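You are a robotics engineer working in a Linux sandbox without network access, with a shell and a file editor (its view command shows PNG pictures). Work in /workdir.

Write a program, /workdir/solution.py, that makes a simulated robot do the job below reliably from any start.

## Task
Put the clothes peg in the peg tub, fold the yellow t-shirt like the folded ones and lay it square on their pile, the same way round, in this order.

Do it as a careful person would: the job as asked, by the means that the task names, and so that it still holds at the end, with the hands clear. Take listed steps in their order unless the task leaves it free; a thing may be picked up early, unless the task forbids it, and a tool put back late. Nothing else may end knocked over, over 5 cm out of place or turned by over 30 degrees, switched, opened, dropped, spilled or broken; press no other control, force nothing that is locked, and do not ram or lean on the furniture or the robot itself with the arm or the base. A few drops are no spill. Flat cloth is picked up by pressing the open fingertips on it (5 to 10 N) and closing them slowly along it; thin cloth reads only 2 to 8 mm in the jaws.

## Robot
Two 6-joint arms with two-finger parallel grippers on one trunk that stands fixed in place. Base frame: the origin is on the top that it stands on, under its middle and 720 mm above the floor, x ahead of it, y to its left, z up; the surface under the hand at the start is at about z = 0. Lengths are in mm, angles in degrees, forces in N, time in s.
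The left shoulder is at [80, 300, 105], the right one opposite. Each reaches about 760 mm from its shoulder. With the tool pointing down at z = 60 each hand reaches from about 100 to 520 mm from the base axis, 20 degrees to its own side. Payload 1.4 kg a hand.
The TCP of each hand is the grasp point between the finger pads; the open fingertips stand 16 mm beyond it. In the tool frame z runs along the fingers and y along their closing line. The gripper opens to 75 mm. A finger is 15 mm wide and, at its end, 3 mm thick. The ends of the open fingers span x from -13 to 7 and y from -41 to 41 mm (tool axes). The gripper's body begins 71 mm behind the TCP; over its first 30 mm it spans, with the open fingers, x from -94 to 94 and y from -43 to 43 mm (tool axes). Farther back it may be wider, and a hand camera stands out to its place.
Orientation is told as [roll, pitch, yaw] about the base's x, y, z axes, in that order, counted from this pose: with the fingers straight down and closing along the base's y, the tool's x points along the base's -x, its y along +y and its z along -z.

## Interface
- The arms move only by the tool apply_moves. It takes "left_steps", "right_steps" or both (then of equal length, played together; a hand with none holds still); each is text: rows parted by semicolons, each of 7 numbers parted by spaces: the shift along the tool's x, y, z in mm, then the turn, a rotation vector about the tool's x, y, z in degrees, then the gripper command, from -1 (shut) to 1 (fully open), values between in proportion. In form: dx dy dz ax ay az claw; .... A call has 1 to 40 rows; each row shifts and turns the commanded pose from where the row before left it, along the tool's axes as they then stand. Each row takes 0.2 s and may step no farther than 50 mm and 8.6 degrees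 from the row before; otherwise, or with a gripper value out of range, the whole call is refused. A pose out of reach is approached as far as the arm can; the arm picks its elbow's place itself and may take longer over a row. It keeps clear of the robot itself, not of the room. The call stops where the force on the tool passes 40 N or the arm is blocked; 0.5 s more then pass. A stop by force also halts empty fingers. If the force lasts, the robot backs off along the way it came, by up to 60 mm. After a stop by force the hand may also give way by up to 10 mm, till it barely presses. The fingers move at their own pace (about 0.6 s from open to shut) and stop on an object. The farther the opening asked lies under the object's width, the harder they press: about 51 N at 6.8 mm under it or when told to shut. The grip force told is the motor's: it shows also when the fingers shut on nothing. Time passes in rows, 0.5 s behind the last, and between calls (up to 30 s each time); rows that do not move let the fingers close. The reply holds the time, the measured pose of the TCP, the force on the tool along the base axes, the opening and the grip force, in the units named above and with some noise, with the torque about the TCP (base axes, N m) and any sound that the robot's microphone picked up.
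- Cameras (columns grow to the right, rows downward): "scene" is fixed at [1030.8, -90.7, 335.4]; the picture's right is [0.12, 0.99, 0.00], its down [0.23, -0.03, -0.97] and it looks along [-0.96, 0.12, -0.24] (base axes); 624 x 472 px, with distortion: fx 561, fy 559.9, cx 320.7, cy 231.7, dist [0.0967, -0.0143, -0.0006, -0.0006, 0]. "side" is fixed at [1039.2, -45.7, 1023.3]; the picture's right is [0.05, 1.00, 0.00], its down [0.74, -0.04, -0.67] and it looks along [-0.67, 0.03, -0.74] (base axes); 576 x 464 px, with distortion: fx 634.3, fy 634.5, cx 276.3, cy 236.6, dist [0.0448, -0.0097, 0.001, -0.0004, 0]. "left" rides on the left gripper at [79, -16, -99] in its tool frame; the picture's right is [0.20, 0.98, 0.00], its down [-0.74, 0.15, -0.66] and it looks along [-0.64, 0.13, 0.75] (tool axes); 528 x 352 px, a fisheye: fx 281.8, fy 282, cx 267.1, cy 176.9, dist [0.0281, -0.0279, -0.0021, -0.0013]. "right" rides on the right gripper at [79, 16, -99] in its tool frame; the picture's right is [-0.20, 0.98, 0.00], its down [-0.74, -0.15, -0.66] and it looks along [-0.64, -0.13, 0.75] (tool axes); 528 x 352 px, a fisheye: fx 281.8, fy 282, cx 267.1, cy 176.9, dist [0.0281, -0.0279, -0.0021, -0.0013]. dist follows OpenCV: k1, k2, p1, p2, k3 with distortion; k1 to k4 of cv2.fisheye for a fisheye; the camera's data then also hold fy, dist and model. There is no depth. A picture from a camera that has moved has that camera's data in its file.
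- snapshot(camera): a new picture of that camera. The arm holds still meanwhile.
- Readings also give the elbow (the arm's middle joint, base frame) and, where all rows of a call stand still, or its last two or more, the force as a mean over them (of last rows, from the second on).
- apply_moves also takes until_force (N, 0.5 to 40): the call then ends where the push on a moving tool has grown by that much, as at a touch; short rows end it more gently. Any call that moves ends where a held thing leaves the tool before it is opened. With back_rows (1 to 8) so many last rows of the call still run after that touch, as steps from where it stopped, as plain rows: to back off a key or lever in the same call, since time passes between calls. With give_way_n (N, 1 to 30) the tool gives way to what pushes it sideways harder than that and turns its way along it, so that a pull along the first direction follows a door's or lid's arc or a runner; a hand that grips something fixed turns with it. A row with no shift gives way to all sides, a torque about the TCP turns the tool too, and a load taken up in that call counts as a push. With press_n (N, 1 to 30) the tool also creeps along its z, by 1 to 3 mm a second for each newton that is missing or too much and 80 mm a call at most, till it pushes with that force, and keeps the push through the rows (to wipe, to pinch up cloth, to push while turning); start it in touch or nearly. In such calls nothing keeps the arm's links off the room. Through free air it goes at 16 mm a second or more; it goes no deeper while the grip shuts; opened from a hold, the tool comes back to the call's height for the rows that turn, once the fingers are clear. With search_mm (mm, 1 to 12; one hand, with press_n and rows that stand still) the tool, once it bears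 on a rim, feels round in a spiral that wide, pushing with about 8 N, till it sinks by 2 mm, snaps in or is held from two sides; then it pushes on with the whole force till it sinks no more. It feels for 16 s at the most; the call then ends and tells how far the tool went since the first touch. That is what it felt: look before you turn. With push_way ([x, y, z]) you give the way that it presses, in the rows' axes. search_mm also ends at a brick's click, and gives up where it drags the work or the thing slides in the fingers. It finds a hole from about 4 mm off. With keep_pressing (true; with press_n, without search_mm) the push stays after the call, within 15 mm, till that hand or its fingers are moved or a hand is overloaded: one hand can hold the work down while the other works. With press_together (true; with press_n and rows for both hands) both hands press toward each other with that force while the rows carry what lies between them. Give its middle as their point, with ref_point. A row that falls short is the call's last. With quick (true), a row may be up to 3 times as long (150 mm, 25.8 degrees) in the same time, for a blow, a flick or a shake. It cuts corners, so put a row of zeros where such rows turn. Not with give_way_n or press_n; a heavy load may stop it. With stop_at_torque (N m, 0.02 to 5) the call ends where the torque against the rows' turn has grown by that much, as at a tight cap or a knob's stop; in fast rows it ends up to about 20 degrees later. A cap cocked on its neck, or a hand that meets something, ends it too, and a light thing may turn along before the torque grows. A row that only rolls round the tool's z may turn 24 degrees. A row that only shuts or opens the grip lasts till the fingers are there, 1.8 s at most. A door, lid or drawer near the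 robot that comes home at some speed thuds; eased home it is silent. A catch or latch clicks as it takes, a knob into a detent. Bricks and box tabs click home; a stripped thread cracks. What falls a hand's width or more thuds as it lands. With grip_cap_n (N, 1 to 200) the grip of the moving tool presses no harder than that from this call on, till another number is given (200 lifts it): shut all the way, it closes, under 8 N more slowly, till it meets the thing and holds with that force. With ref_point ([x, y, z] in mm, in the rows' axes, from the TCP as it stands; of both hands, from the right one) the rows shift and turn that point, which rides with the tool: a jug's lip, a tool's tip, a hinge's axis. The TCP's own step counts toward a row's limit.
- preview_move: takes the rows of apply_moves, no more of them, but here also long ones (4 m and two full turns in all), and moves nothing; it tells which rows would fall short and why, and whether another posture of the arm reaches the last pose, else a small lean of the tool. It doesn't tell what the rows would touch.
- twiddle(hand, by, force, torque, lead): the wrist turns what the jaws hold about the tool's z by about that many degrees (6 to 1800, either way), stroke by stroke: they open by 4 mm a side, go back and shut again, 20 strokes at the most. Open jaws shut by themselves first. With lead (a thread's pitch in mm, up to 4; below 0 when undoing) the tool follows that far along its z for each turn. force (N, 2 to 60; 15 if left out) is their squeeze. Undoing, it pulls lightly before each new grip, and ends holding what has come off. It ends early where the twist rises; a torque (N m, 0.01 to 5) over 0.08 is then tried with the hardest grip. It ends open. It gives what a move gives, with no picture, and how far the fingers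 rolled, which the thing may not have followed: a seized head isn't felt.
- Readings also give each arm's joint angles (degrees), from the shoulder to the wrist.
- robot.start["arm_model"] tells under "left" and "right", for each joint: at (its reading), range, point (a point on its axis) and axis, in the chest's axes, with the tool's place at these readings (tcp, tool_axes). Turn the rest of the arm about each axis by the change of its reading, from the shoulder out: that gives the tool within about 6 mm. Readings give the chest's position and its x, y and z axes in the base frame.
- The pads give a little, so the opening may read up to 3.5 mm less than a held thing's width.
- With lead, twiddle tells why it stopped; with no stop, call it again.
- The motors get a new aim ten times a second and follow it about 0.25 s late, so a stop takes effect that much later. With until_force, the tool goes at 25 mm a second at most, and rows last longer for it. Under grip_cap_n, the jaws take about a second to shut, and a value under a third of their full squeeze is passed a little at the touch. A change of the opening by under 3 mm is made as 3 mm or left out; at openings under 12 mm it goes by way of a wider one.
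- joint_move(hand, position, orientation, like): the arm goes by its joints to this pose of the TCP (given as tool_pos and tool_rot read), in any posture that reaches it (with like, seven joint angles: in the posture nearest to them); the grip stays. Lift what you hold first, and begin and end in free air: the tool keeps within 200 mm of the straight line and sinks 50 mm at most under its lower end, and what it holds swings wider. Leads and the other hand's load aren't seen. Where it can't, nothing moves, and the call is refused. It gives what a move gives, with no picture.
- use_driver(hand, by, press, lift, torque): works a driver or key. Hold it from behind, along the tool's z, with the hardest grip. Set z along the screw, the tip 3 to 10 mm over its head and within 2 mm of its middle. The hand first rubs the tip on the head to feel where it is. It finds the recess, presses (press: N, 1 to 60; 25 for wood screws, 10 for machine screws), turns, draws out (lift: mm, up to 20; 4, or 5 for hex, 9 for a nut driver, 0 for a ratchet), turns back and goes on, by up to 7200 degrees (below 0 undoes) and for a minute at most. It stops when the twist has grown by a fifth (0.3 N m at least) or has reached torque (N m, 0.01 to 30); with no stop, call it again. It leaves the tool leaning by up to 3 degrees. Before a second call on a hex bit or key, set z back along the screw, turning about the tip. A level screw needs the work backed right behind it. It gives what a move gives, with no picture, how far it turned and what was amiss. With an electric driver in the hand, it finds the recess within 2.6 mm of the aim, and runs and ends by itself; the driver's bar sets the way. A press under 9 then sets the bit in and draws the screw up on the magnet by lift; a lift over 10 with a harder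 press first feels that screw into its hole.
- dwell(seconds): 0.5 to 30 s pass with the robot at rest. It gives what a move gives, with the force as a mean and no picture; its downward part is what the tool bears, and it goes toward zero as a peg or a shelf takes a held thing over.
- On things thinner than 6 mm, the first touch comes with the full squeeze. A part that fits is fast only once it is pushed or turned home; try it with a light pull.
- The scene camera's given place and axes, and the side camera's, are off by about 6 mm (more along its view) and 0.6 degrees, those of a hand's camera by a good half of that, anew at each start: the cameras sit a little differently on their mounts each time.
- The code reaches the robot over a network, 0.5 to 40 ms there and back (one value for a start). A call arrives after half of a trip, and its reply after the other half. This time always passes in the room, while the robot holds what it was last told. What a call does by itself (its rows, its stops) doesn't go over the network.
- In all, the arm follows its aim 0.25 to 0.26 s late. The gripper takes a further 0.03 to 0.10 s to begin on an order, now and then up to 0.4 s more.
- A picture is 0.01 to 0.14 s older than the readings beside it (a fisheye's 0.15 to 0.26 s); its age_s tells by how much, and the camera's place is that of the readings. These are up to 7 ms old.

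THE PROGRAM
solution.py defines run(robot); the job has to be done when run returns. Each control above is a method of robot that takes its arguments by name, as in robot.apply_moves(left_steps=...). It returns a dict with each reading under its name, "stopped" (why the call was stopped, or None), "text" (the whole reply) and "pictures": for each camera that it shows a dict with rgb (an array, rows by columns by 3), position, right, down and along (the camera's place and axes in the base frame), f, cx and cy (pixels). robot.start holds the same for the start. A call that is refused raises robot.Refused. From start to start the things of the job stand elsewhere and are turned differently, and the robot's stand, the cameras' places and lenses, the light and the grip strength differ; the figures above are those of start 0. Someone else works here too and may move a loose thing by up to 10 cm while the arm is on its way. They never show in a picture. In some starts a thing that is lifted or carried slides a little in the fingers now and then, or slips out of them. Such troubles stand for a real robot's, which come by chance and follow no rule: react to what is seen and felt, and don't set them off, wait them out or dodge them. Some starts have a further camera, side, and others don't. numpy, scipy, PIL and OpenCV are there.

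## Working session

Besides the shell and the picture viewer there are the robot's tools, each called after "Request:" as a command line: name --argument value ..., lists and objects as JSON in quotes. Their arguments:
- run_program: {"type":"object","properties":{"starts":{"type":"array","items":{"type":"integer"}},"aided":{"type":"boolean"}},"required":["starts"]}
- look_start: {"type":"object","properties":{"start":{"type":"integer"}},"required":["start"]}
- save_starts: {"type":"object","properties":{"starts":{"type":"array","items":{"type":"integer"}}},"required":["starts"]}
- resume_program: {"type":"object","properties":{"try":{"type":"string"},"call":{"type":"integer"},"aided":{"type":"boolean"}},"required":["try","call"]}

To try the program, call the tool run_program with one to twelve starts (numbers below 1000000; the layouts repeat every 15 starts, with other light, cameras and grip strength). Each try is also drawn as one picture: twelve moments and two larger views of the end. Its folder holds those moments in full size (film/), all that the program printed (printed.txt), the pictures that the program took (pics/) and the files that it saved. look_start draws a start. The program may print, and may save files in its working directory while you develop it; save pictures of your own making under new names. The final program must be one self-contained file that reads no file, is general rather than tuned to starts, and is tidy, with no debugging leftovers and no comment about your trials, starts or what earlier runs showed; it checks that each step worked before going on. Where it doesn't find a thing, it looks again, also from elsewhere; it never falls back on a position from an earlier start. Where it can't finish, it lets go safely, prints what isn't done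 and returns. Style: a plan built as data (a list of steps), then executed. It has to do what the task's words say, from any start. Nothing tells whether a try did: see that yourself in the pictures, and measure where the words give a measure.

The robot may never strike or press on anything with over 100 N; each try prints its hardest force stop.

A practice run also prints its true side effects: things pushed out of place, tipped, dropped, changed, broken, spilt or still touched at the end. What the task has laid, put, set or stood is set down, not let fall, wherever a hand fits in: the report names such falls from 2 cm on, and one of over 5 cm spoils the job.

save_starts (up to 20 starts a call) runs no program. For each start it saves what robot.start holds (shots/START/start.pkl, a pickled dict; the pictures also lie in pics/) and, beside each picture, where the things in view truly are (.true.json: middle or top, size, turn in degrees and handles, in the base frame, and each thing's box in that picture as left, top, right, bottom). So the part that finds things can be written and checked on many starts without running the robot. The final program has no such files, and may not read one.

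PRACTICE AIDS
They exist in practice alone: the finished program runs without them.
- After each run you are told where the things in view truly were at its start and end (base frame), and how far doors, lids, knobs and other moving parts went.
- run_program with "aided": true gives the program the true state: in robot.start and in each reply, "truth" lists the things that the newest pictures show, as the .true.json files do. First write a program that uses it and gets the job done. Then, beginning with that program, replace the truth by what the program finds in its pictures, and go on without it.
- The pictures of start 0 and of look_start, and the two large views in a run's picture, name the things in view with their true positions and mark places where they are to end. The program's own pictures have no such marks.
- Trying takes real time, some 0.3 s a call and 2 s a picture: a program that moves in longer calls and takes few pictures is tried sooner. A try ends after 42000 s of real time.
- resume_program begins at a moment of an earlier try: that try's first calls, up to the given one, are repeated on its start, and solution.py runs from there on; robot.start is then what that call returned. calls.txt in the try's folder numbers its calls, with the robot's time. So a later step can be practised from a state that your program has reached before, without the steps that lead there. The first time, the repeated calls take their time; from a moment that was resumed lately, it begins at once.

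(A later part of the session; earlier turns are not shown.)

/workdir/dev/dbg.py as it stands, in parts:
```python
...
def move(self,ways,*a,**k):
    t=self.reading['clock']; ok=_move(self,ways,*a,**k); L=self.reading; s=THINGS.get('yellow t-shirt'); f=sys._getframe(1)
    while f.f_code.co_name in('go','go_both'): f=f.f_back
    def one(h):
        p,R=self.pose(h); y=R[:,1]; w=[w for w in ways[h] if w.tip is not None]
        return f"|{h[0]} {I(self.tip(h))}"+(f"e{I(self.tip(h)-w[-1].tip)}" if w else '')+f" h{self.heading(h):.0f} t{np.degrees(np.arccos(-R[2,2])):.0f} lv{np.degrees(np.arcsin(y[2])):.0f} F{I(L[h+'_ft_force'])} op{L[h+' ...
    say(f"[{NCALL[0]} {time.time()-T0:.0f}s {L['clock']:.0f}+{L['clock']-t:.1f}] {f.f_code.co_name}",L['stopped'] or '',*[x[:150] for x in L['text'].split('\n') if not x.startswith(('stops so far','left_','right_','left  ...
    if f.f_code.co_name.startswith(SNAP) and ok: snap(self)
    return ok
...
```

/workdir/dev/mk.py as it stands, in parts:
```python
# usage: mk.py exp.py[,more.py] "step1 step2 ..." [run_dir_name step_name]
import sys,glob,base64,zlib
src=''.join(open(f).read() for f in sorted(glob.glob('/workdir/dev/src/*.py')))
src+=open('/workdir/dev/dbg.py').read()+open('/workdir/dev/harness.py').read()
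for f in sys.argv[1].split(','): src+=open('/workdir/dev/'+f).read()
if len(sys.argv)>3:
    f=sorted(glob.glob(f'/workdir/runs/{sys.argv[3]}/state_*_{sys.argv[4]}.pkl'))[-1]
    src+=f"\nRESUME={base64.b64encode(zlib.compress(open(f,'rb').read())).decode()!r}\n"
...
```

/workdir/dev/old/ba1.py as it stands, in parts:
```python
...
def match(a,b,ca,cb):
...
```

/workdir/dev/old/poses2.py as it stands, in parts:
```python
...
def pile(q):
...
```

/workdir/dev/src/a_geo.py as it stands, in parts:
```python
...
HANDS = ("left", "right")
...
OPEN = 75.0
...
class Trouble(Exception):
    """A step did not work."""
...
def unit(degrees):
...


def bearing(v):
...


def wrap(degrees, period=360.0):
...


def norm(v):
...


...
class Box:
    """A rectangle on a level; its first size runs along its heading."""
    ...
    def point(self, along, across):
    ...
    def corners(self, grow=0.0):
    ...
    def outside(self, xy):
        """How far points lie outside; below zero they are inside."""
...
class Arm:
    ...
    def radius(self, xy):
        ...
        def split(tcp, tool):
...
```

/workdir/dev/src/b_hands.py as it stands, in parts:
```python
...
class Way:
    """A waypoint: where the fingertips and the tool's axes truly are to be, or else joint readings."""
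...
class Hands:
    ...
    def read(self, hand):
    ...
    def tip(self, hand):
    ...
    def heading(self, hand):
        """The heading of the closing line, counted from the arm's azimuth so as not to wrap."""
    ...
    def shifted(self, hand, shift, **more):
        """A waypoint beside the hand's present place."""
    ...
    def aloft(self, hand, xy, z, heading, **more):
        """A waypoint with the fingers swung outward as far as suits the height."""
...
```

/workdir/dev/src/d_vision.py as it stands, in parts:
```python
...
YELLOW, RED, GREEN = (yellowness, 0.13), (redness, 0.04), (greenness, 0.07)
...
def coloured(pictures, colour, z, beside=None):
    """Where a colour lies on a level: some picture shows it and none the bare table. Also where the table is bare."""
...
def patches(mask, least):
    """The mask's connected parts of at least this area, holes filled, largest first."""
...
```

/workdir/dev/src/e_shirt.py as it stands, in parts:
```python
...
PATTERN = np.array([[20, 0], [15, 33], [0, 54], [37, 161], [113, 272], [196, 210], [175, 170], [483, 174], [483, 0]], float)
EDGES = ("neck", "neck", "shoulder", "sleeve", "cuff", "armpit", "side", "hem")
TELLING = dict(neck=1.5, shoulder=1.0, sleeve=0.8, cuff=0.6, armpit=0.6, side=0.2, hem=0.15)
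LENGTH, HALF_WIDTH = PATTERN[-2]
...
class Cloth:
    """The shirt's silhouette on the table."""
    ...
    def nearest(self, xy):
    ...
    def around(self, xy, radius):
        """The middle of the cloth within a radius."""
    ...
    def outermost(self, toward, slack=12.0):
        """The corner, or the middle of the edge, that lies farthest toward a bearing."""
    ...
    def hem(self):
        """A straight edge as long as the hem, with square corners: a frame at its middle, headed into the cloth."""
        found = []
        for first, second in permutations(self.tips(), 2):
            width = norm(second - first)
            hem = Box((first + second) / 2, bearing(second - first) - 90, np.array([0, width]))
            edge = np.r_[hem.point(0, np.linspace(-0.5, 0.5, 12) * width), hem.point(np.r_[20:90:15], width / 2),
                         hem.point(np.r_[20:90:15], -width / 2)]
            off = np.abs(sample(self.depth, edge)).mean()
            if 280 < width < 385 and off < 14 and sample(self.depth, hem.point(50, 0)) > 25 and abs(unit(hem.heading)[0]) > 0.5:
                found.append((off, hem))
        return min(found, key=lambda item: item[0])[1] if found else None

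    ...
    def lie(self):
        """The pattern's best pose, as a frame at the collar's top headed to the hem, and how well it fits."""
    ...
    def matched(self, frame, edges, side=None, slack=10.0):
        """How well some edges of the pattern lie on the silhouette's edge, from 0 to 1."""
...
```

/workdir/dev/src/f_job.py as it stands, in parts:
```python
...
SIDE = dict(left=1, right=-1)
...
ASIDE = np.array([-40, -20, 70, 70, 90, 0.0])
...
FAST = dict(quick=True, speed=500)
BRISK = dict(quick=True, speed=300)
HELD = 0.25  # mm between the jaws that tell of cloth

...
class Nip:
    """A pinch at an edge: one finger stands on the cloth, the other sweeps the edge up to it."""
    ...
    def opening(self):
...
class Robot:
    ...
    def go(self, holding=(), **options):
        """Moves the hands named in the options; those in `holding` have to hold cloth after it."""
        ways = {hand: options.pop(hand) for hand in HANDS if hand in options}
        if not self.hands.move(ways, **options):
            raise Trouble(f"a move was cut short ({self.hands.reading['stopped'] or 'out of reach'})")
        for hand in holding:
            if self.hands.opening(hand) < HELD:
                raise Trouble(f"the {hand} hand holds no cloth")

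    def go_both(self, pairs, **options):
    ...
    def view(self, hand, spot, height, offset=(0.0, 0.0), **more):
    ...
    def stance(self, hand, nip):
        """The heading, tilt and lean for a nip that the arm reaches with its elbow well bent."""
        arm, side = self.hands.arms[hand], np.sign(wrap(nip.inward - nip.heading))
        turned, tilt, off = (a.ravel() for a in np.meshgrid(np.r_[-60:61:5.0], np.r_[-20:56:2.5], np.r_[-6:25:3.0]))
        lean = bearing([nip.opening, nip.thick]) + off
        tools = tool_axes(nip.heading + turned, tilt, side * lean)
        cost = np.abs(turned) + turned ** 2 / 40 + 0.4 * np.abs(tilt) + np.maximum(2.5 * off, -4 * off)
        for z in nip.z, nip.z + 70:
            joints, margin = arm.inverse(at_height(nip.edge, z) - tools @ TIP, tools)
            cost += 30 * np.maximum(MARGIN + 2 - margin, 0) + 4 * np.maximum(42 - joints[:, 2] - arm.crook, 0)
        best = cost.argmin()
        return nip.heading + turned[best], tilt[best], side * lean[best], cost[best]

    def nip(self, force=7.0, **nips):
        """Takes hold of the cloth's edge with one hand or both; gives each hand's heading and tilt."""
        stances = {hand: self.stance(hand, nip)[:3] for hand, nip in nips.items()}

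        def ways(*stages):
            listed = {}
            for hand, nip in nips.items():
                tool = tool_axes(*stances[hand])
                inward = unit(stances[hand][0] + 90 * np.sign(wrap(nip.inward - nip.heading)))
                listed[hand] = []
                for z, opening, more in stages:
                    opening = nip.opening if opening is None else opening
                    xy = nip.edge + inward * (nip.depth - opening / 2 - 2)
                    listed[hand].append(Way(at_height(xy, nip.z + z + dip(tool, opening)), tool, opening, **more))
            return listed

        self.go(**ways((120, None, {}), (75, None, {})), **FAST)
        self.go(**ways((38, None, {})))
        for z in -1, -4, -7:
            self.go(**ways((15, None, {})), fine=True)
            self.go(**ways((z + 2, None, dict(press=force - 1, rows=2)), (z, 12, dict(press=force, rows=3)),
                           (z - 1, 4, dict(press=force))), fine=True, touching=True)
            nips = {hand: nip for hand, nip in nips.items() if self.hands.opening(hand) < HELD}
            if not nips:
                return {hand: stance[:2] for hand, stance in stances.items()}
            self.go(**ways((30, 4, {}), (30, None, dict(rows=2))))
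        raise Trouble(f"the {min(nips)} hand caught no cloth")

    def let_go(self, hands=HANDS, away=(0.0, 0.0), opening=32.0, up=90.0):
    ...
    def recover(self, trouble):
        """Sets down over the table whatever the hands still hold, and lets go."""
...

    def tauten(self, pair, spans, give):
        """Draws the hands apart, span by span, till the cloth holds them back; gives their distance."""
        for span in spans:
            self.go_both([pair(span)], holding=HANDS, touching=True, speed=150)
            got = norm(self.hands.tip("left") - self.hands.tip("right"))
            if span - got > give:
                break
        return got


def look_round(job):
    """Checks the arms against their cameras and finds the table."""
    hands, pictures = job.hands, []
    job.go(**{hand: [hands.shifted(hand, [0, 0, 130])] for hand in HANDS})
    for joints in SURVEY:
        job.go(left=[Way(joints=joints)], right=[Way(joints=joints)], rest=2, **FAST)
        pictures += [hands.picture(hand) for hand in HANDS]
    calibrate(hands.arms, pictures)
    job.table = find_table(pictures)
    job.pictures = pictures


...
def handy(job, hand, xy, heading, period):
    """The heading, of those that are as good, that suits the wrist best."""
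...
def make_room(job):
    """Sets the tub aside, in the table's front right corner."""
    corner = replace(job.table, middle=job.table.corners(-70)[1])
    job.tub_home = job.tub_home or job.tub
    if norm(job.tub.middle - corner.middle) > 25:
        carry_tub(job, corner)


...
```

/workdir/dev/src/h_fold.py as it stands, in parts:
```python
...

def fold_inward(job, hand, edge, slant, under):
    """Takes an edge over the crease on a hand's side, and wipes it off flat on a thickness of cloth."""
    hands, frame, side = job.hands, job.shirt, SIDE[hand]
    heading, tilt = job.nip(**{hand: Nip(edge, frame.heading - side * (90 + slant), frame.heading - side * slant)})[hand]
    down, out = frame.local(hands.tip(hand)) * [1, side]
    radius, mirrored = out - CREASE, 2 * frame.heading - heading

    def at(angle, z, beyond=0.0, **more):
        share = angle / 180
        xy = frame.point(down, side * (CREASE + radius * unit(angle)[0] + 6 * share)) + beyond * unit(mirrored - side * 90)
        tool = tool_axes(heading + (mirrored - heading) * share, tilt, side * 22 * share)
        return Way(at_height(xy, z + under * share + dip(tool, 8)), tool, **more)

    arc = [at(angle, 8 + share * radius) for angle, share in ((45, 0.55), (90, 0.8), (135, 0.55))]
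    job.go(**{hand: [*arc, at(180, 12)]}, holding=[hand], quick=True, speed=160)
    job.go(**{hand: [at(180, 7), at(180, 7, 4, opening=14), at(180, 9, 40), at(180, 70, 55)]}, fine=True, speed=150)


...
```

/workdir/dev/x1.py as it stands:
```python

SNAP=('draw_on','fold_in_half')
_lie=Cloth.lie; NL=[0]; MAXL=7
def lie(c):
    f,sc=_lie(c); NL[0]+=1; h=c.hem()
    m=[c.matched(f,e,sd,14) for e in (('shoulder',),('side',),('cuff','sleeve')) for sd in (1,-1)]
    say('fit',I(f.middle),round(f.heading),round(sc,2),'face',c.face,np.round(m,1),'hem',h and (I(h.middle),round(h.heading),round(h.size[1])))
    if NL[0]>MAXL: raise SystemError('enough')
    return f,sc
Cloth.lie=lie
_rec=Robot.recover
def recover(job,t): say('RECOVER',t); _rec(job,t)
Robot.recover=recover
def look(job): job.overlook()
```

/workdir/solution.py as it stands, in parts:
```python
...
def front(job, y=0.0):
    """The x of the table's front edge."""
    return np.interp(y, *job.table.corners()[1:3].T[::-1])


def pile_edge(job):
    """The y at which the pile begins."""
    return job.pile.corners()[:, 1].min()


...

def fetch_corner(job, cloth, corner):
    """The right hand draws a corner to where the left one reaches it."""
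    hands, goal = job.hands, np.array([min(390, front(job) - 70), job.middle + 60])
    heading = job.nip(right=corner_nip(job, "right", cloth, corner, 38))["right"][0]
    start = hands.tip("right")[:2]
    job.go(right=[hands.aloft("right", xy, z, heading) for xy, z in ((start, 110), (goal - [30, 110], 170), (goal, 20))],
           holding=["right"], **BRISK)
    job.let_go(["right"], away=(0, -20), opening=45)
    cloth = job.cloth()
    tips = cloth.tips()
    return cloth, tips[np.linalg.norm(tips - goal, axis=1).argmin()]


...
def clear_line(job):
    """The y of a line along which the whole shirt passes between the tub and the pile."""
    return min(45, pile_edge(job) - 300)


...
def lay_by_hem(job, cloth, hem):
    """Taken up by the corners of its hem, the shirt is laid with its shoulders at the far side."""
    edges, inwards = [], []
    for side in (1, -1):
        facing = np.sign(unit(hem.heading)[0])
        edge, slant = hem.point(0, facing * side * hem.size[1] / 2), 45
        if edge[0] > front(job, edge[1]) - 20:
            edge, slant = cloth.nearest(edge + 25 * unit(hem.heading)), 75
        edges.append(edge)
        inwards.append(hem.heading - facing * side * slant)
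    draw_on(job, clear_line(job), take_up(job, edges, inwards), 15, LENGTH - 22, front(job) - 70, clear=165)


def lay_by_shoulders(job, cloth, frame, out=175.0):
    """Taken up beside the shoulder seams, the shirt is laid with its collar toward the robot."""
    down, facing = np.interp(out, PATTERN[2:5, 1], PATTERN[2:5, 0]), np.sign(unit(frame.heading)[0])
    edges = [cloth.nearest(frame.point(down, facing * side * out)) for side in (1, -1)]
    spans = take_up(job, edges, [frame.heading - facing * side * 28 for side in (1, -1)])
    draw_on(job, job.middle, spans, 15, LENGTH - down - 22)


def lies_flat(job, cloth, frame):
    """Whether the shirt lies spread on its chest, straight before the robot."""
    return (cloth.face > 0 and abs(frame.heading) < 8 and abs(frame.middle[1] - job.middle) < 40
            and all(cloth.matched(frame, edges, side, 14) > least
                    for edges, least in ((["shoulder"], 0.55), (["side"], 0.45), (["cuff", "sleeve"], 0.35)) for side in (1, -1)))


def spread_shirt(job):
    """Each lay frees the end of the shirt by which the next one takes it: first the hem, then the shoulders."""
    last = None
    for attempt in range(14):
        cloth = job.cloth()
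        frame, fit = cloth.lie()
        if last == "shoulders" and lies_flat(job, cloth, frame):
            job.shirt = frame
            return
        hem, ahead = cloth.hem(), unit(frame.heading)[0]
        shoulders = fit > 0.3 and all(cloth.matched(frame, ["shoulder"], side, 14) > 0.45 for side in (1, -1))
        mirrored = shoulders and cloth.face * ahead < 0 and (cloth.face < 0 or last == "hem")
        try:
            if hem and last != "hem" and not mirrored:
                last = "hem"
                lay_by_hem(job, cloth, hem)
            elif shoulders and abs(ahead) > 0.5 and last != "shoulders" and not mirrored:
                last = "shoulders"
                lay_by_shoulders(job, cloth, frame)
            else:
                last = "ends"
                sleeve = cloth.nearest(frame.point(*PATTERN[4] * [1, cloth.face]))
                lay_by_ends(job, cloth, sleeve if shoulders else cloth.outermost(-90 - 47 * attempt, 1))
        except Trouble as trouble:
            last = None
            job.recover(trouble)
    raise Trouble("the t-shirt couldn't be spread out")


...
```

View /workdir/view/a.png

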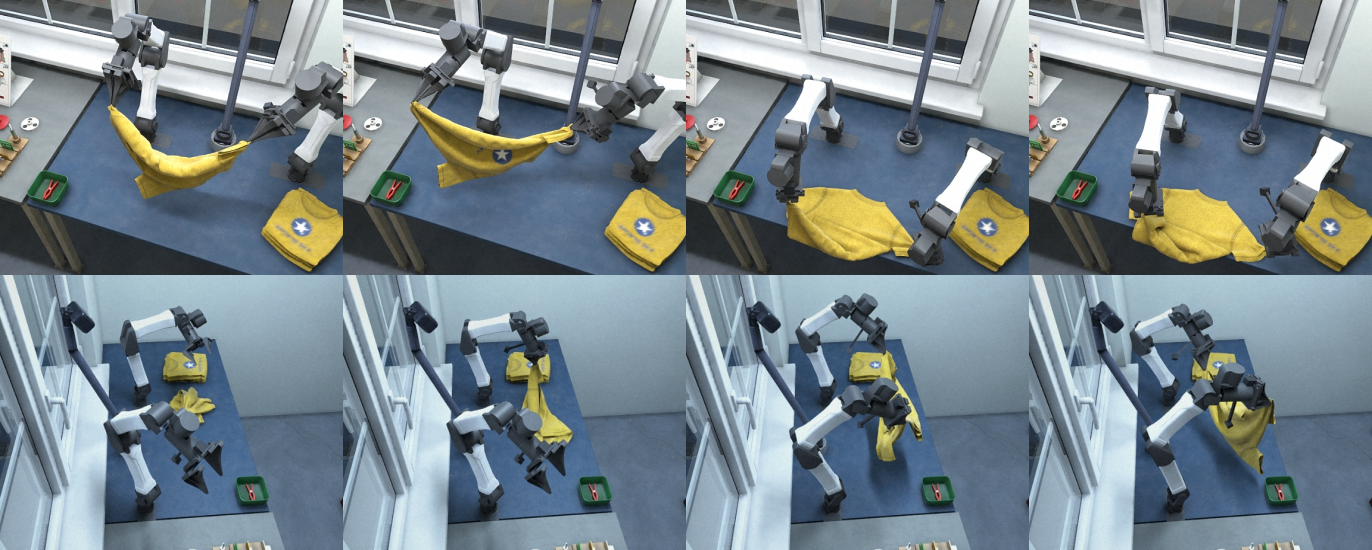

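```bash
cd /workdir; cp dev/src/g_spread.py dev/old/g_spread2.py; cat > dev/src/g_spread.py <<'E'


# ---------------------------------------------------------------- spreading the shirt

COLLAR_X = 60.0  # the collar's top lies no nearer to the robot


def front(job, y=0.0):
    """The x of the table's front edge."""
    return np.interp(y, *job.table.corners()[1:3].T[::-1])


def pile_edge(job):
    """The y at which the pile begins."""
    return job.pile.corners()[:, 1].min()


def clear_line(job):
    """The y of a line along which the whole shirt passes between the tub and the pile."""
    return min(25, pile_edge(job) - 280)


def corner_nip(job, hand, cloth, corner, depth=38.0):
    inward = bearing(cloth.around(corner, 55) - corner)
    return Nip(corner, inward, handy(job, hand, corner, inward + 90, 180), depth)


def take_up(job, **nips):
    """Nips the shirt and lifts it a little."""
    hands, stances = job.hands, job.nip(**nips)
    job.go(**{hand: [hands.aloft(hand, hands.tip(hand), 120, stances[hand][0])] for hand in nips}, holding=nips, **BRISK)


def fetch_corner(job, cloth, corner):
    """The right hand draws a corner to where the left one reaches it."""
    hands, goal = job.hands, np.array([min(390, front(job) - 70), job.middle + 60])
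    take_up(job, right=corner_nip(job, "right", cloth, corner))
    job.go(right=[hands.aloft("right", xy, z, hands.heading("right")) for xy, z in ((goal - [30, 110], 170), (goal, 20))],
           holding=["right"], **BRISK)
    job.let_go(["right"], away=(0, -20), opening=45)
    cloth = job.cloth()
    tips = cloth.tips()
    return cloth, tips[np.linalg.norm(tips - goal, axis=1).argmin()]


def take_far_end(job, holder, taker):
    """One hand draws the shirt out into a band; the other one takes the band's end."""
    hands, side = job.hands, SIDE[holder]
    x, first = min(310, front(job) - 140), job.middle / 4 - side * 130
    last = min(290, pile_edge(job)) if side > 0 else job.middle - 260
    path = (first + side * 70, 380), (first, 590), (first + side * 80, 520), (last, 600 - 0.9 * abs(last - first))
    job.go(**{holder: [hands.aloft(holder, (x, y), z, -side * 30) for y, z in path]}, holding=[holder], **BRISK)
    pictures = []
    for y in first + side * np.array([50, 220]):
        pictures.append(job.view(taker, np.array([x, y, 0]), 380, (0, -side * 50)))
        if patches(coloured(pictures, YELLOW, 3.0, job.pile)[0], 15000):
            break
    band = Cloth(pictures, job.table, job.pile)
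    take_up(job, **{taker: corner_nip(job, taker, band, band.outermost(-side * 115), 30)})


def level_pair(job, x, y, z, span, heading=0.0):
    return tuple(job.hands.aloft(hand, (x, y + side * span / 2), z, -side * heading) for hand, side in SIDE.items())


def stretch(job, x, y, z, heading, step, give):
    """Draws the hands apart till the cloth holds them back; gives the span at which it is just taut."""
    hands = job.hands
    span = min(norm(hands.tip("left") - hands.tip("right")), 440)
    job.go_both([level_pair(job, 380, y, 320, span - 20, heading), level_pair(job, x, y, z, span - 10, heading)], holding=HANDS, **BRISK)
    for span in np.r_[span + step:640:step]:
        job.go_both([level_pair(job, x, y, z, span, heading)], holding=HANDS, touching=True, speed=150)
        got = norm(hands.tip("left") - hands.tip("right"))
        if span - got > give:
            break
    return got - give / 3


def draw_on(job, y, span, length, far, headings, clear):
    """Hangs the shirt beyond the table's front edge and draws it on toward the robot.

    Its lower end, `length` under the hands, comes to lie at x = `far`, or else as near as the hands can bring it."""
    start, base = min(555, front(job) + 20), job.hands.arms["left"].base
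    end = max(base[0] + np.sqrt(max(clear ** 2 - max(base[1] - abs(y) - span / 2, 0) ** 2, 0)), COLLAR_X + LENGTH - length)
    far = far or end + length
    xs = np.linspace(start - 100, end, 5)
    path = [(start, length + 55), (start, start + length - far - 25), *zip(xs, np.maximum(xs + length - far, 14)), (end, 14)]
    job.go_both([level_pair(job, x, y, z, span, np.interp(x, [end + 85, start], headings[::-1])) for x, z in path],
                holding=HANDS, quick=True, speed=220)
    job.let_go(away=(-5, 5), opening=36)


def lay_by_ends(job, cloth, corner):
    """Takes the shirt by two ends that lie far apart, and lays it down as suits them."""
    if job.hands.arms["left"].radius(corner) > 470:
        cloth, corner = fetch_corner(job, cloth, corner)
    job.go(right=[Way(joints=ASIDE)], **FAST)
    take_up(job, left=corner_nip(job, "left", cloth, corner))
    for holder, taker in HANDS, HANDS[::-1]:
        if holder == "right":
            job.go(left=[Way(opening=OPEN), Way(), Way(joints=ASIDE)], **FAST)
        take_far_end(job, holder, taker)
        span = stretch(job, 350, clear_line(job), 420, 0, 30, 26)
        if span > 460:
            break
    if span > 555:
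        return lay_shoulders_first(job)
    draw_on(job, clear_line(job), span, 370, front(job) - 40, (0, 0), 185)
    return "body"


def lay_by_diagonal(job, cloth, corner):
    """Takes the shirt by the left sleeve and by the right corner of its hem."""
    hem = corner_nip(job, "right", cloth, corner)
    if corner[0] > front(job, corner[1]) - 20:
        hem = Nip(cloth.nearest(corner - [25, 0]), 100, 10, 32)
    near = cloth.rim[cloth.rim[:, 0] < corner[0] - 90]
    sleeve = near[(near @ unit(75)).argmax()]
    take_up(job, left=corner_nip(job, "left", cloth, sleeve), right=hem)
    return lay_shoulders_first(job)


def lay_shoulders_first(job):
    """Held from a sleeve to the far corner of the hem, the shirt is laid down away from the robot."""
    hands, y, edge = job.hands, clear_line(job), front(job)

    def pair(*places):
        return tuple(hands.aloft(hand, (x, y + off), z, 0) for hand, (x, off, z) in zip(HANDS, places))

    job.go_both([pair((300, 205, 300), (330, -265, 430)), pair((260, 220, 340), (270, -285, 520)),
                 pair((222, 205, 290), (225, -270, 465))], holding=HANDS, rest=2, **BRISK)
    job.go_both([pair((228, 205, 250), (245, -270, 425)), pair((262, 210, 185), (315, -262, 360)),
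                 pair((318, 225, 100), (400, -240, 275)), pair((372, 240, 22), (min(480, edge - 10), -185, 170))],
                holding=HANDS, quick=True, speed=220)
    job.go(left=[Way(opening=40), hands.shifted("left", [20, 10, 100]), Way()],
           right=[Way(), hands.aloft("right", (min(460, edge - 45), y - 120), 70, 0), Way(opening=40)], **BRISK)
    job.let_go(["right"], opening=40)
    return "shoulders"


def lay_by_shoulders(job, cloth, frame, out=175.0):
    """Taken up beside the shoulder seams, the shirt is laid with its collar toward the robot."""
    down = np.interp(out, PATTERN[2:5, 1], PATTERN[2:5, 0])
    take_up(job, **{hand: Nip(cloth.nearest(frame.point(down, side * out)), frame.heading - side * 28, frame.heading - side * 118)
                    for hand, side in SIDE.items()})
    span = stretch(job, min(555, front(job) + 20), job.middle, 470, 95, 15, 15)
    draw_on(job, job.middle, span, LENGTH - down - 22, None, (95, 128), 140)
    return "all"


def lies_flat(job, cloth, frame):
    """Whether the shirt lies spread on its chest, straight before the robot."""
    return (cloth.face > 0 and abs(frame.heading) < 8 and abs(frame.middle[1] - job.middle) < 40
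            and all(cloth.matched(frame, edges, side, 14) > least
                    for edges, least in ((["shoulder"], 0.55), (["side"], 0.45), (["cuff", "sleeve"], 0.35)) for side in (1, -1)))


def spread_shirt(job):
    """Each lay frees the parts of the shirt by which the next one takes it."""
    freed = None
    for attempt in range(14):
        cloth = job.cloth()
        frame, fit = cloth.lie()
        if freed == "all" and lies_flat(job, cloth, frame):
            job.shirt = frame
            return
        hem = cloth.hem()
        shoulders = fit > 0.3 and abs(frame.heading) < 50 and all(cloth.matched(frame, ["shoulder"], side, 14) > 0.45 for side in (1, -1))
        chest_up = shoulders and cloth.face < 0 and freed != "body"
        try:
            if freed in ("shoulders", None) and shoulders and not chest_up and attempt:
                freed = lay_by_shoulders(job, cloth, frame)
            elif freed != "shoulders" and hem and abs(hem.heading) > 120 and not chest_up:
                freed = lay_by_diagonal(job, cloth, hem.point(0, hem.size[1] / 2))
            elif freed == "all" and not chest_up:
                freed = lay_by_diagonal(job, cloth, cloth.outermost(-35, 1))
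            else:
                freed = lay_by_ends(job, cloth, cloth.outermost(-90 if chest_up or attempt % 3 == 0 else 60, 1))
        except Trouble as trouble:
            freed = None
            job.recover(trouble)
    raise Trouble("the t-shirt couldn't be spread out")
E
python3 - <<'E'
p='/workdir/dev/src/e_shirt.py'; s=open(p).read()
s=s.replace("hem = Box((first + second) / 2, bearing(second - first) - 90, np.array([0, width]))","hem = Box((first + second) / 2, wrap(bearing(second - first) - 90), np.array([0, width]))")
open(p,'w').write(s)
p='/workdir/dev/src/f_job.py'; s=open(p).read()
a=s.index('    def tauten'); b=s.index('def look_round'); s=s[:a].rstrip()+'\n\n\n'+s[b:]
s=s.replace('''        for hand in holding:
''','''        if options.get("fine") and not options.get("touching"):
            for hand, listed in ways.items():
                if self.hands.tip(hand)[2] > listed[-1].tip[2] + 12:
                    raise Trouble(f"something is in the way of the {hand} hand")
        for hand in holding:
''',1)
s=s.replace('''        best = cost.argmin()
        return nip.heading + turned''','''        for end in -90, -45, 0, 45, 90:
            body = nip.edge + (tools @ [end, 0, -100])[:, :2]
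            cost += 4 * np.maximum(98 - np.linalg.norm(body - arm.base, axis=1), 0)
        best = cost.argmin()
        return nip.heading + turned''',1)
s=s.replace('''        stances = {hand: self.stance(hand, nip)[:3] for hand, nip in nips.items()}
''','''        if any(self.tub.outside(nip.edge) < 35 for nip in nips.values()):
            raise Trouble("the cloth lies too close to the tub")
        stances = {hand: self.stance(hand, nip)[:3] for hand, nip in nips.items()}
''',1)
s=s.replace('''            nips = {hand: nip for hand, nip in nips.items() if self.hands.opening(hand) < HELD}
            if not nips:
                return {hand: stance[:2] for hand, stance in stances.items()}
            self.go(**ways((30, 4, {}), (30, None, dict(rows=2))))
''','''            nips = {hand: replace(nip, edge=nip.edge + 12 * unit(nip.inward))
                    for hand, nip in nips.items() if self.hands.opening(hand) < (FIRM if z > -7 else HELD)}
            if not nips:
                return {hand: stance[:2] for hand, stance in stances.items()}
            self.go(**{hand: [self.hands.shifted(hand, [0, 0, 6], opening=30, rows=2), listed[0]]
                       for hand, listed in ways((35, None, {})).items()}, speed=150)
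''',1)
s=s.replace('HELD = 0.25  # mm between the jaws that tell of cloth','HELD, FIRM = 0.25, 1.75  # mm between the jaws that tell of cloth, and of a whole ridge of it')
s=s.replace('job.table.corners(-70)[1]','job.table.corners(-62)[1]')
open(p,'w').write(s)
p='/workdir/dev/x1.py'; s=open(p).read()
s=s.replace("SNAP=('draw_on','fold_in_half')","SNAP=('draw_on','lay_sh','fold_in_half')").replace('MAXL=7','MAXL=6')
open(p,'w').write(s)
p='/workdir/dev/dbg.py'; s=open(p).read()
s=s.replace("('overlook','view','tauten')","('overlook','view','stretch')").replace("L['stopped'] or '',*[x[:150]","*[x[:170]")
open(p,'w').write(s)
E
cat > dev/sum.sh <<'E'
# sum.sh run starts... : short story of each try
r=$1; shift
for s in "$@"; do echo "-- $s"; python3 - /workdir/runs/${r}_start$s/log.txt <<'P'
import sys,re
out=[];last=None
for l in open(sys.argv[1]):
    l=l.rstrip()
    m=re.match(r'\[(\d+) (\d+)s (\d+)\+\S+ (\w+)',l)
    if m:
        n=m[4]; t=m[2],m[3]
        if n=='take_up' or (n in('fold_inward','fold_in_half','carry_over') and last=='nip'): out.append(n[:6]+':'+'/'.join(re.findall(r'op([\d.]+)',l)))
        elif n in('draw_on','lay_shoulders_first','fetch_corner') and n!=last: out.append(n[:9])
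        if 'reach' in l or 'stopped' in l: out.append('!'+l.split('] ',1)[1][:110])
        last=n
    elif l.startswith('fit'): out.append('\n  '+re.sub(r'\s+',' ',l).replace("'",''))
    elif l.startswith('=='): out.append(l[3:] if not re.search('look_round|pile$|peg|make_room',l) else '')
    elif l.strip(): out.append(l[:120] if not l.startswith(' ') else '')
print(' '.join(o for o in out if o),t)
P
done
E
python3 dev/mk.py x1.py "look_round find_the_pile put_peg_in_tub make_room spread_shirt fold_sides fold_in_half look"
```

```text
(no output)
```

Request:
run_program --starts '[75,76,77,81,82,85,87,89]' --aided true

```text
start 75: the program ran to its end; ended at 290 s after 229 calls; force stops 0; side effects: none; picture: runs/041_start75/film.png
truly, at the start (base frame, mm): clothes peg middle [438.0, -93.0, 9.0], turned 17.0 degrees; tub top [285.0, -222.0, 4.0], turned 76.0 degrees; yellow t-shirt middle [300.0, 235.0, 26.0], its own corners (two of the hem, then the upper outer ends) [[351.0, 266.0, 6.0], [332.0, 216.0, 2.0], [285.0, 267.0, 1.0], [324.0, 91.0, 7.0]], the middle of its top edge [266.0, 191.0, 2.0], 21% lying open; peg tub middle [285.0, -222.0, 25.0], turned 76.0 degrees; price sign middle [363.0, -535.0, 48.0], turned 90.0 degrees; coin plate middle [415.0, -535.0, 38.0], turned 90.0 degrees; parts block middle [383.0, -535.0, 24.0], turned 90.0 degrees; centre rod middle [310.0, -535.0, 70.0], turned 90.0 degrees; chute plate middle [475.0, -535.0, 35.0], turned 90.0 degrees; dosing wheel middle [213.0, -535.0, 21.0], turned 90.0 degrees; folded yellow t-shirt middle [216.0, 572.0, 31.0], turned 102.0 degrees; folded yellow t-shirt middle [222.0, 584.0, 52.0], turned 101.0 degrees; folded yellow t-shirt middle [220.0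, 579.0, 10.0], turned 99.0 degrees; coin box middle [392.0, -661.0, 51.0], turned 105.0 degrees; domed lid middle [248.0, -665.0, 24.0], turned 90.0 degrees
truly, at the end (base frame, mm): clothes peg middle [479.0, -293.0, 13.0], turned -1.0 degrees; tub top [480.0, -291.0, 4.0], turned 90.0 degrees; yellow t-shirt middle [414.0, 3.0, 12.0], its own corners (two of the hem, then the upper outer ends) [[393.0, -67.0, 2.0], [464.0, -152.0, 36.0], [309.0, -218.0, 8.0], [403.0, 264.0, 1.0]], the middle of its top edge [264.0, 58.0, 2.0], 52% lying open; peg tub middle [480.0, -291.0, 25.0], turned 90.0 degrees; centre rod middle [310.0, -535.0, 70.0], turned 90.0 degrees; price sign middle [363.0, -535.0, 48.0], turned 90.0 degrees
truly, parts that move: window handle turns from 0 (shut) to 90 (open) degrees: 0 at the start, 0 to 0 on the way, 0 at the end

start 76: the program ran to its end; ended at 224 s after 177 calls; force stops 0; side effects: none; picture: runs/041_start76/film.png
truly, at the start (base frame, mm): clothes peg middle [396.0, -100.0, 9.0], turned 107.0 degrees; tub top [283.0, -115.0, 4.0], turned -83.0 degrees; yellow t-shirt middle [275.0, 207.0, 26.0], its own corners (two of the hem, then the upper outer ends) [[329.0, 232.0, 6.0], [304.0, 184.0, 2.0], [264.0, 240.0, 1.0], [281.0, 61.0, 7.0]], the middle of its top edge [236.0, 167.0, 2.0], 20% lying open; peg tub middle [283.0, -115.0, 25.0], turned -83.0 degrees; folded yellow t-shirt middle [253.0, 509.0, 31.0], turned 116.0 degrees; folded yellow t-shirt middle [256.0, 515.0, 52.0], turned 115.0 degrees; folded yellow t-shirt middle [255.0, 517.0, 10.0], turned 113.0 degrees; chute plate middle [425.0, -585.0, 35.0], turned 90.0 degrees; coin plate middle [365.0, -585.0, 38.0],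 turned 90.0 degrees; price sign middle [313.0, -585.0, 48.0], turned 90.0 degrees; parts block middle [333.0, -585.0, 24.0], turned 90.0 degrees; dosing wheel middle [163.0, -585.0, 21.0], turned 90.0 degrees; coin box middle [342.0, -711.0, 51.0], turned 105.0 degrees
truly, at the end (base frame, mm): clothes peg middle [438.0, -355.0, 13.0], turned 0.0 degrees; tub top [431.0, -352.0, 4.0], turned -90.0 degrees; yellow t-shirt middle [252.0, -12.0, 18.0], its own corners (two of the hem, then the upper outer ends) [[267.0, 33.0, 36.0], [244.0, -76.0, 50.0], [288.0, 8.0, 25.0], [284.0, 7.0, 13.0]], the middle of its top edge [116.0, -20.0, 2.0], 27% lying open; peg tub middle [431.0, -352.0, 25.0], turned -90.0 degrees; folded yellow t-shirt middle [256.0, 515.0, 52.0], turned 115.0 degrees; folded yellow t-shirt middle [253.0, 509.0, 31.0], turned 116.0 degrees
truly, parts that move: window handle turns from 0 (shut) to 90 (open) degrees: 0 at the start, 0 to 0 on the way, 0 at the end

start 77: the program ran to its end; ended at 290 s after 227 calls; force stops 0; side effects: none; picture: runs/041_start77/film.png
truly, at the start (base frame, mm): clothes peg middle [441.0, -139.0, 9.0], turned -84.0 degrees; tub top [193.0, -6.0, 4.0], turned 173.0 degrees; yellow t-shirt middle [290.0, 246.0, 26.0], its own corners (two of the hem, then the upper outer ends) [[342.0, 276.0, 6.0], [322.0, 226.0, 2.0], [276.0, 278.0, 1.0], [310.0, 102.0, 7.0]], the middle of its top edge [255.0, 203.0, 2.0], 20% lying open; price sign middle [363.0, -535.0, 48.0], turned 90.0 degrees; coin plate middle [415.0, -535.0, 38.0], turned 90.0 degrees; parts block middle [383.0, -535.0, 24.0], turned 90.0 degrees; chute plate middle [475.0, -535.0, 35.0], turned 90.0 degrees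; centre rod middle [310.0, -535.0, 70.0], turned 90.0 degrees; folded yellow t-shirt middle [237.0, 533.0, 52.0], turned 70.0 degrees; folded yellow t-shirt middle [232.0, 532.0, 31.0], turned 71.0 degrees; folded yellow t-shirt middle [239.0, 534.0, 10.0], turned 68.0 degrees; dosing wheel middle [213.0, -535.0, 21.0], turned 90.0 degrees; peg tub middle [193.0, -6.0, 25.0], turned 173.0 degrees; coin box middle [392.0, -661.0, 51.0], turned 105.0 degrees; domed lid middle [248.0, -665.0, 24.0], turned 90.0 degrees
truly, at the end (base frame, mm): clothes peg middle [480.0, -299.0, 13.0], turned -91.0 degrees; tub top [481.0, -296.0, 4.0], turned -180.0 degrees; yellow t-shirt middle [248.0, -33.0, 18.0], its own corners (two of the hem, then the upper outer ends) [[191.0, 16.0, 10.0], [220.0, 247.0, 2.0], [251.0, 21.0, 1.0], [236.0, -269.0, 15.0]], the middle of its top edge [256.0, -163.0, 6.0], 28% lying open; peg tub middle [481.0, -296.0, 25.0], turned -180.0 degrees; centre rod middle [310.0, -535.0, 70.0], turned 90.0 degrees; price sign middle [363.0, -535.0, 48.0], turned 90.0 degrees; folded yellow t-shirt middle [237.0, 533.0, 52.0], turned 70.0 degrees
truly, parts that move: window handle turns from 0 (shut) to 90 (open) degrees: 0 at the start, 0 to 0 on the way, 0 at the end
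Trying again: a move was cut short (stopped in row 14 (left hand): the arm was blocked; the commanded pose is now the measured one).
Trying again: the right hand caught no cloth.
Trying again: a move was cut short (stopped in row 12 (left hand): the arm was blocked; the commanded pose is now the measured one).

start 81: the program ran to its end; ended at 272 s after 218 calls; force stops 0; side effects: none; picture: runs/041_start81/film.png
truly, at the start (base frame, mm): clothes peg middle [397.0, -127.0, 9.0], turned 177.0 degrees; yellow t-shirt middle [302.0, 233.0, 26.0], its own corners (two of the hem, then the upper outer ends) [[361.0, 239.0, 6.0], [322.0, 202.0, 2.0], [302.0, 268.0, 1.0], [260.0, 93.0, 7.0]], the middle of its top edge [252.0, 208.0, 2.0], 20% lying open; price sign middle [363.0, -535.0, 48.0], turned 90.0 degrees; coin plate middle [415.0, -535.0, 38.0], turned 90.0 degrees; folded yellow t-shirt middle [315.0, 529.0, 52.0], turned 81.0 degrees; folded yellow t-shirt middle [311.0, 531.0, 31.0], turned 82.0 degrees; parts block middle [383.0, -535.0, 24.0], turned 90.0 degrees; centre rod middle [310.0, -535.0, 70.0], turned 90.0 degrees; chute plate middle [475.0, -535.0, 35.0], turned 90.0 degrees; folded yellow t-shirt middle [317.0, 538.0, 10.0], turned 80.0 degrees; dosing wheel middle [213.0, -535.0, 21.0], turned 90.0 degrees; peg tub middle [140.0, -86.0, 25.0], turned 65.0 degrees; coin box middle [392.0, -661.0, 51.0], turned 105.0 degrees; domed lid middle [248.0, -665.0, 24.0], turned 90.0 degrees
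truly, at the end (base frame, mm): clothes peg middle [500.0, -301.0, 13.0], turned -109.0 degrees; tub top [508.0, -301.0, 4.0], turned 76.0 degrees; yellow t-shirt middle [221.0, -14.0, 13.0], its own corners (two of the hem, then the upper outer ends) [[98.0, 32.0, 6.0], [121.0, -98.0, 13.0], [241.0, 8.0, 14.0], [236.0, -48.0, 13.0]], the middle of its top edge [93.0, -19.0, 2.0], 31% lying open; peg tub middle [508.0, -301.0, 25.0], turned 76.0 degrees; centre rod middle [310.0, -535.0, 70.0], turned 90.0 degrees; folded yellow t-shirt middle [315.0, 529.0, 52.0], turned 81.0 degrees; price sign middle [363.0, -535.0, 48.0], turned 90.0 degrees; folded yellow t-shirt middle [311.0, 531.0, 31.0], turned 82.0 degrees
truly, parts that move: window handle turns from 0 (shut) to 90 (open) degrees: 0 at the start, 0 to 0 on the way, 0 at the end
Trying again: a move was cut short (stopped in row 3 (left hand): the arm was blocked (upper arm on something outside); the commanded pose is now the measured one).

start 82: the program ran to its end; ended at 317 s after 247 calls; force stops 0; side effects: none; picture: runs/041_start82/film.png
truly, at the start (base frame, mm): clothes peg middle [348.0, -465.0, 9.0], turned -73.0 degrees; tub top [266.0, -316.0, 4.0], turned 75.0 degrees; yellow t-shirt middle [206.0, -28.0, 26.0], its own corners (two of the hem, then the upper outer ends) [[264.0, -13.0, 6.0], [231.0, -56.0, 2.0], [201.0, 6.0, 1.0], [188.0, -173.0, 7.0]], the middle of its top edge [161.0, -61.0, 2.0], 20% lying open; folded yellow t-shirt middle [285.0, 341.0, 52.0], turned 65.0 degrees; folded yellow t-shirt middle [280.0, 337.0, 31.0], turned 66.0 degrees; folded yellow t-shirt middle [287.0, 339.0, 10.0], turned 64.0 degrees; centre rod middle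 [260.0, -785.0, 70.0], turned 90.0 degrees; dosing wheel middle [163.0, -785.0, 21.0], turned 90.0 degrees; price sign middle [313.0, -785.0, 48.0], turned 90.0 degrees; parts block middle [333.0, -785.0, 24.0], turned 90.0 degrees; coin plate middle [365.0, -785.0, 38.0], turned 90.0 degrees; chute plate middle [425.0, -785.0, 35.0], turned 90.0 degrees; domed lid middle [198.0, -915.0, 24.0], turned 90.0 degrees; peg tub middle [266.0, -316.0, 25.0], turned 75.0 degrees; coin box middle [342.0, -911.0, 51.0], turned 105.0 degrees
truly, at the end (base frame, mm): clothes peg middle [427.0, -547.0, 13.0], turned -1.0 degrees; tub top [435.0, -548.0, 4.0], turned 91.0 degrees; yellow t-shirt middle [238.0, -111.0, 20.0], its own corners (two of the hem, then the upper outer ends) [[245.0, 177.0, 2.0], [273.0, -42.0, 2.0], [284.0, -259.0, 11.0], [260.0, -146.0, 3.0]], the middle of its top edge [202.0, -283.0, 16.0], 26% lying open; folded yellow t-shirt middle [286.0, 341.0, 52.0], turned 65.0 degrees; folded yellow t-shirt middle [280.0, 337.0, 31.0], turned 66.0 degrees; folded yellow t-shirt middle [287.0, 339.0, 10.0], turned 64.0 degrees
truly, parts that move: window handle turns from 0 (shut) to 90 (open) degrees: 0 at the start, 0 to 0 on the way, 0 at the end
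Trying again: a move was cut short (out of reach).
Trying again: a move was cut short (out of reach).

start 85: the program ran to its end; ended at 215 s after 178 calls; force stops 0; side effects: none; picture: runs/041_start85/film.png
truly, at the start (base frame, mm): clothes peg middle [374.0, -14.0, 9.0], turned 114.0 degrees; tub top [228.0, -201.0, 4.0], turned 34.0 degrees; yellow t-shirt middle [216.0, 217.0, 26.0], its own corners (two of the hem, then the upper outer ends) [[264.0, 251.0, 6.0], [249.0, 200.0, 2.0], [199.0, 247.0, 1.0], [250.0, 75.0, 7.0]], the middle of its top edge [185.0, 170.0, 2.0], 20% lying open; peg tub middle [228.0, -201.0, 25.0], turned 34.0 degrees; chute plate middle [375.0, -535.0, 35.0], turned 90.0 degrees; coin plate middle [315.0, -535.0, 38.0], turned 90.0 degrees; parts block middle [283.0, -535.0, 24.0], turned 90.0 degrees; price sign middle [263.0, -535.0, 48.0], turned 90.0 degrees; centre rod middle [210.0, -535.0, 70.0], turned 90.0 degrees; dosing wheel middle [113.0, -535.0, 21.0], turned 90.0 degrees; coin box middle [292.0, -661.0, 51.0], turned 105.0 degrees; folded yellow t-shirt middle [173.0, 626.0, 31.0], turned 88.0 degrees; folded yellow t-shirt middle [177.0, 630.0, 52.0], turned 87.0 degrees; folded yellow t-shirt middle [179.0, 634.0, 10.0], turned 86.0 degrees
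truly, at the end (base frame, mm): clothes peg middle [371.0, -305.0, 13.0], turned -1.0 degrees; tub top [377.0, -305.0, 4.0], turned -1.0 degrees; yellow t-shirt middle [259.0, 10.0, 18.0], its own corners (two of the hem, then the upper outer ends) [[321.0, 46.0, 50.0], [317.0, -84.0, 45.0], [273.0, 5.0, 11.0], [281.0, 16.0, 7.0]], the middle of its top edge [103.0, 9.0, 2.0], 30% lying open; peg tub middle [377.0, -305.0, 25.0], turned -1.0 degrees; price sign middle [263.0, -535.0, 48.0], turned 90.0 degrees; coin plate middle [315.0, -535.0, 38.0], turned 90.0 degrees; chute plate middle [375.0, -535.0, 35.0], turned 90.0 degrees

start 87: the program ran to its end; ended at 248 s after 196 calls; force stops 0; side effects: none; picture: runs/041_start87/film.png
truly, at the start (base frame, mm): clothes peg middle [420.0, -144.0, 9.0], turned -140.0 degrees; tub top [239.0, -137.0, 4.0], turned 77.0 degrees; yellow t-shirt middle [257.0, 174.0, 26.0], its own corners (two of the hem, then the upper outer ends) [[303.0, 212.0, 6.0], [292.0, 160.0, 2.0], [238.0, 203.0, 1.0], [302.0, 35.0, 7.0]], the middle of its top edge [230.0, 126.0, 2.0], 20% lying open; peg tub middle [239.0, -137.0, 25.0], turned 77.0 degrees; price sign middle [363.0, -535.0, 48.0], turned 90.0 degrees; coin plate middle [415.0, -535.0, 38.0], turned 90.0 degrees; parts block middle [383.0, -535.0, 24.0], turned 90.0 degrees; centre rod middle [310.0, -535.0, 70.0], turned 90.0 degrees; chute plate middle [475.0, -535.0, 35.0], turned 90.0 degrees; dosing wheel middle [213.0, -535.0, 21.0], turned 90.0 degrees; folded yellow t-shirt middle [204.0, 546.0, 31.0], turned 112.0 degrees; folded yellow t-shirt middle [208.0, 552.0, 52.0], turned 111.0 degrees; folded yellow t-shirt middle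 [207.0, 551.0, 10.0], turned 109.0 degrees; coin box middle [392.0, -661.0, 51.0], turned 105.0 degrees; domed lid middle [248.0, -665.0, 24.0], turned 90.0 degrees
truly, at the end (base frame, mm): clothes peg middle [486.0, -288.0, 13.0], turned -90.0 degrees; tub top [480.0, -294.0, 4.0], turned 90.0 degrees; yellow t-shirt middle [405.0, -130.0, 16.0], its own corners (two of the hem, then the upper outer ends) [[539.0, -98.0, 4.0], [407.0, -272.0, 2.0], [357.0, -57.0, 2.0], [385.0, -260.0, 19.0]], the middle of its top edge [495.0, -30.0, 6.0], 37% lying open; peg tub middle [480.0, -294.0, 25.0], turned 90.0 degrees; centre rod middle [310.0, -535.0, 70.0], turned 90.0 degrees; price sign middle [363.0, -535.0, 48.0], turned 90.0 degrees
truly, parts that move: window handle turns from 0 (shut) to 90 (open) degrees: 0 at the start, 0 to 0 on the way, 0 at the end
Trying again: a move was cut short (stopped in row 3 (left hand): the arm was blocked; the commanded pose is now the measured one).

start 89: the program ran to its end; ended at 233 s after 192 calls; force stops 0; side effects: st pile was pushed out of place; picture: runs/041_start89/film.png
truly, at the start (base frame, mm): clothes peg middle [390.0, -262.0, 9.0], turned -143.0 degrees; tub top [250.0, -352.0, 4.0], turned -83.0 degrees; yellow t-shirt middle [203.0, -73.0, 26.0], its own corners (two of the hem, then the upper outer ends) [[261.0, -60.0, 6.0], [227.0, -102.0, 2.0], [199.0, -39.0, 1.0], [180.0, -218.0, 7.0]], the middle of its top edge [157.0, -105.0, 2.0], 20% lying open; folded yellow t-shirt middle [323.0, 239.0, 52.0], turned 94.0 degrees; folded yellow t-shirt middle [316.0, 229.0, 31.0], turned 96.0 degrees; folded yellow t-shirt middle [320.0, 238.0, 10.0], turned 93.0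 degrees; peg tub middle [250.0, -352.0, 25.0], turned -83.0 degrees
truly, at the end (base frame, mm): clothes peg middle [439.0, -560.0, 13.0], turned 176.0 degrees; tub top [430.0, -555.0, 4.0], turned -90.0 degrees; yellow t-shirt middle [401.0, -165.0, 12.0], its own corners (two of the hem, then the upper outer ends) [[400.0, -189.0, 2.0], [447.0, -320.0, 1.0], [311.0, -361.0, 2.0], [365.0, 25.0, 2.0]], the middle of its top edge [270.0, -132.0, 11.0], 49% lying open; folded yellow t-shirt middle [311.0, 246.0, 52.0], turned 94.0 degrees; folded yellow t-shirt middle [313.0, 274.0, 31.0], turned 92.0 degrees; folded yellow t-shirt middle [319.0, 314.0, 10.0], turned 92.0 degrees; peg tub middle [430.0, -555.0, 25.0], turned -90.0 degrees
truly, parts that move: window handle turns from 0 (shut) to 90 (open) degrees: 0 at the start, 0 to 0 on the way, 0 at the end
```

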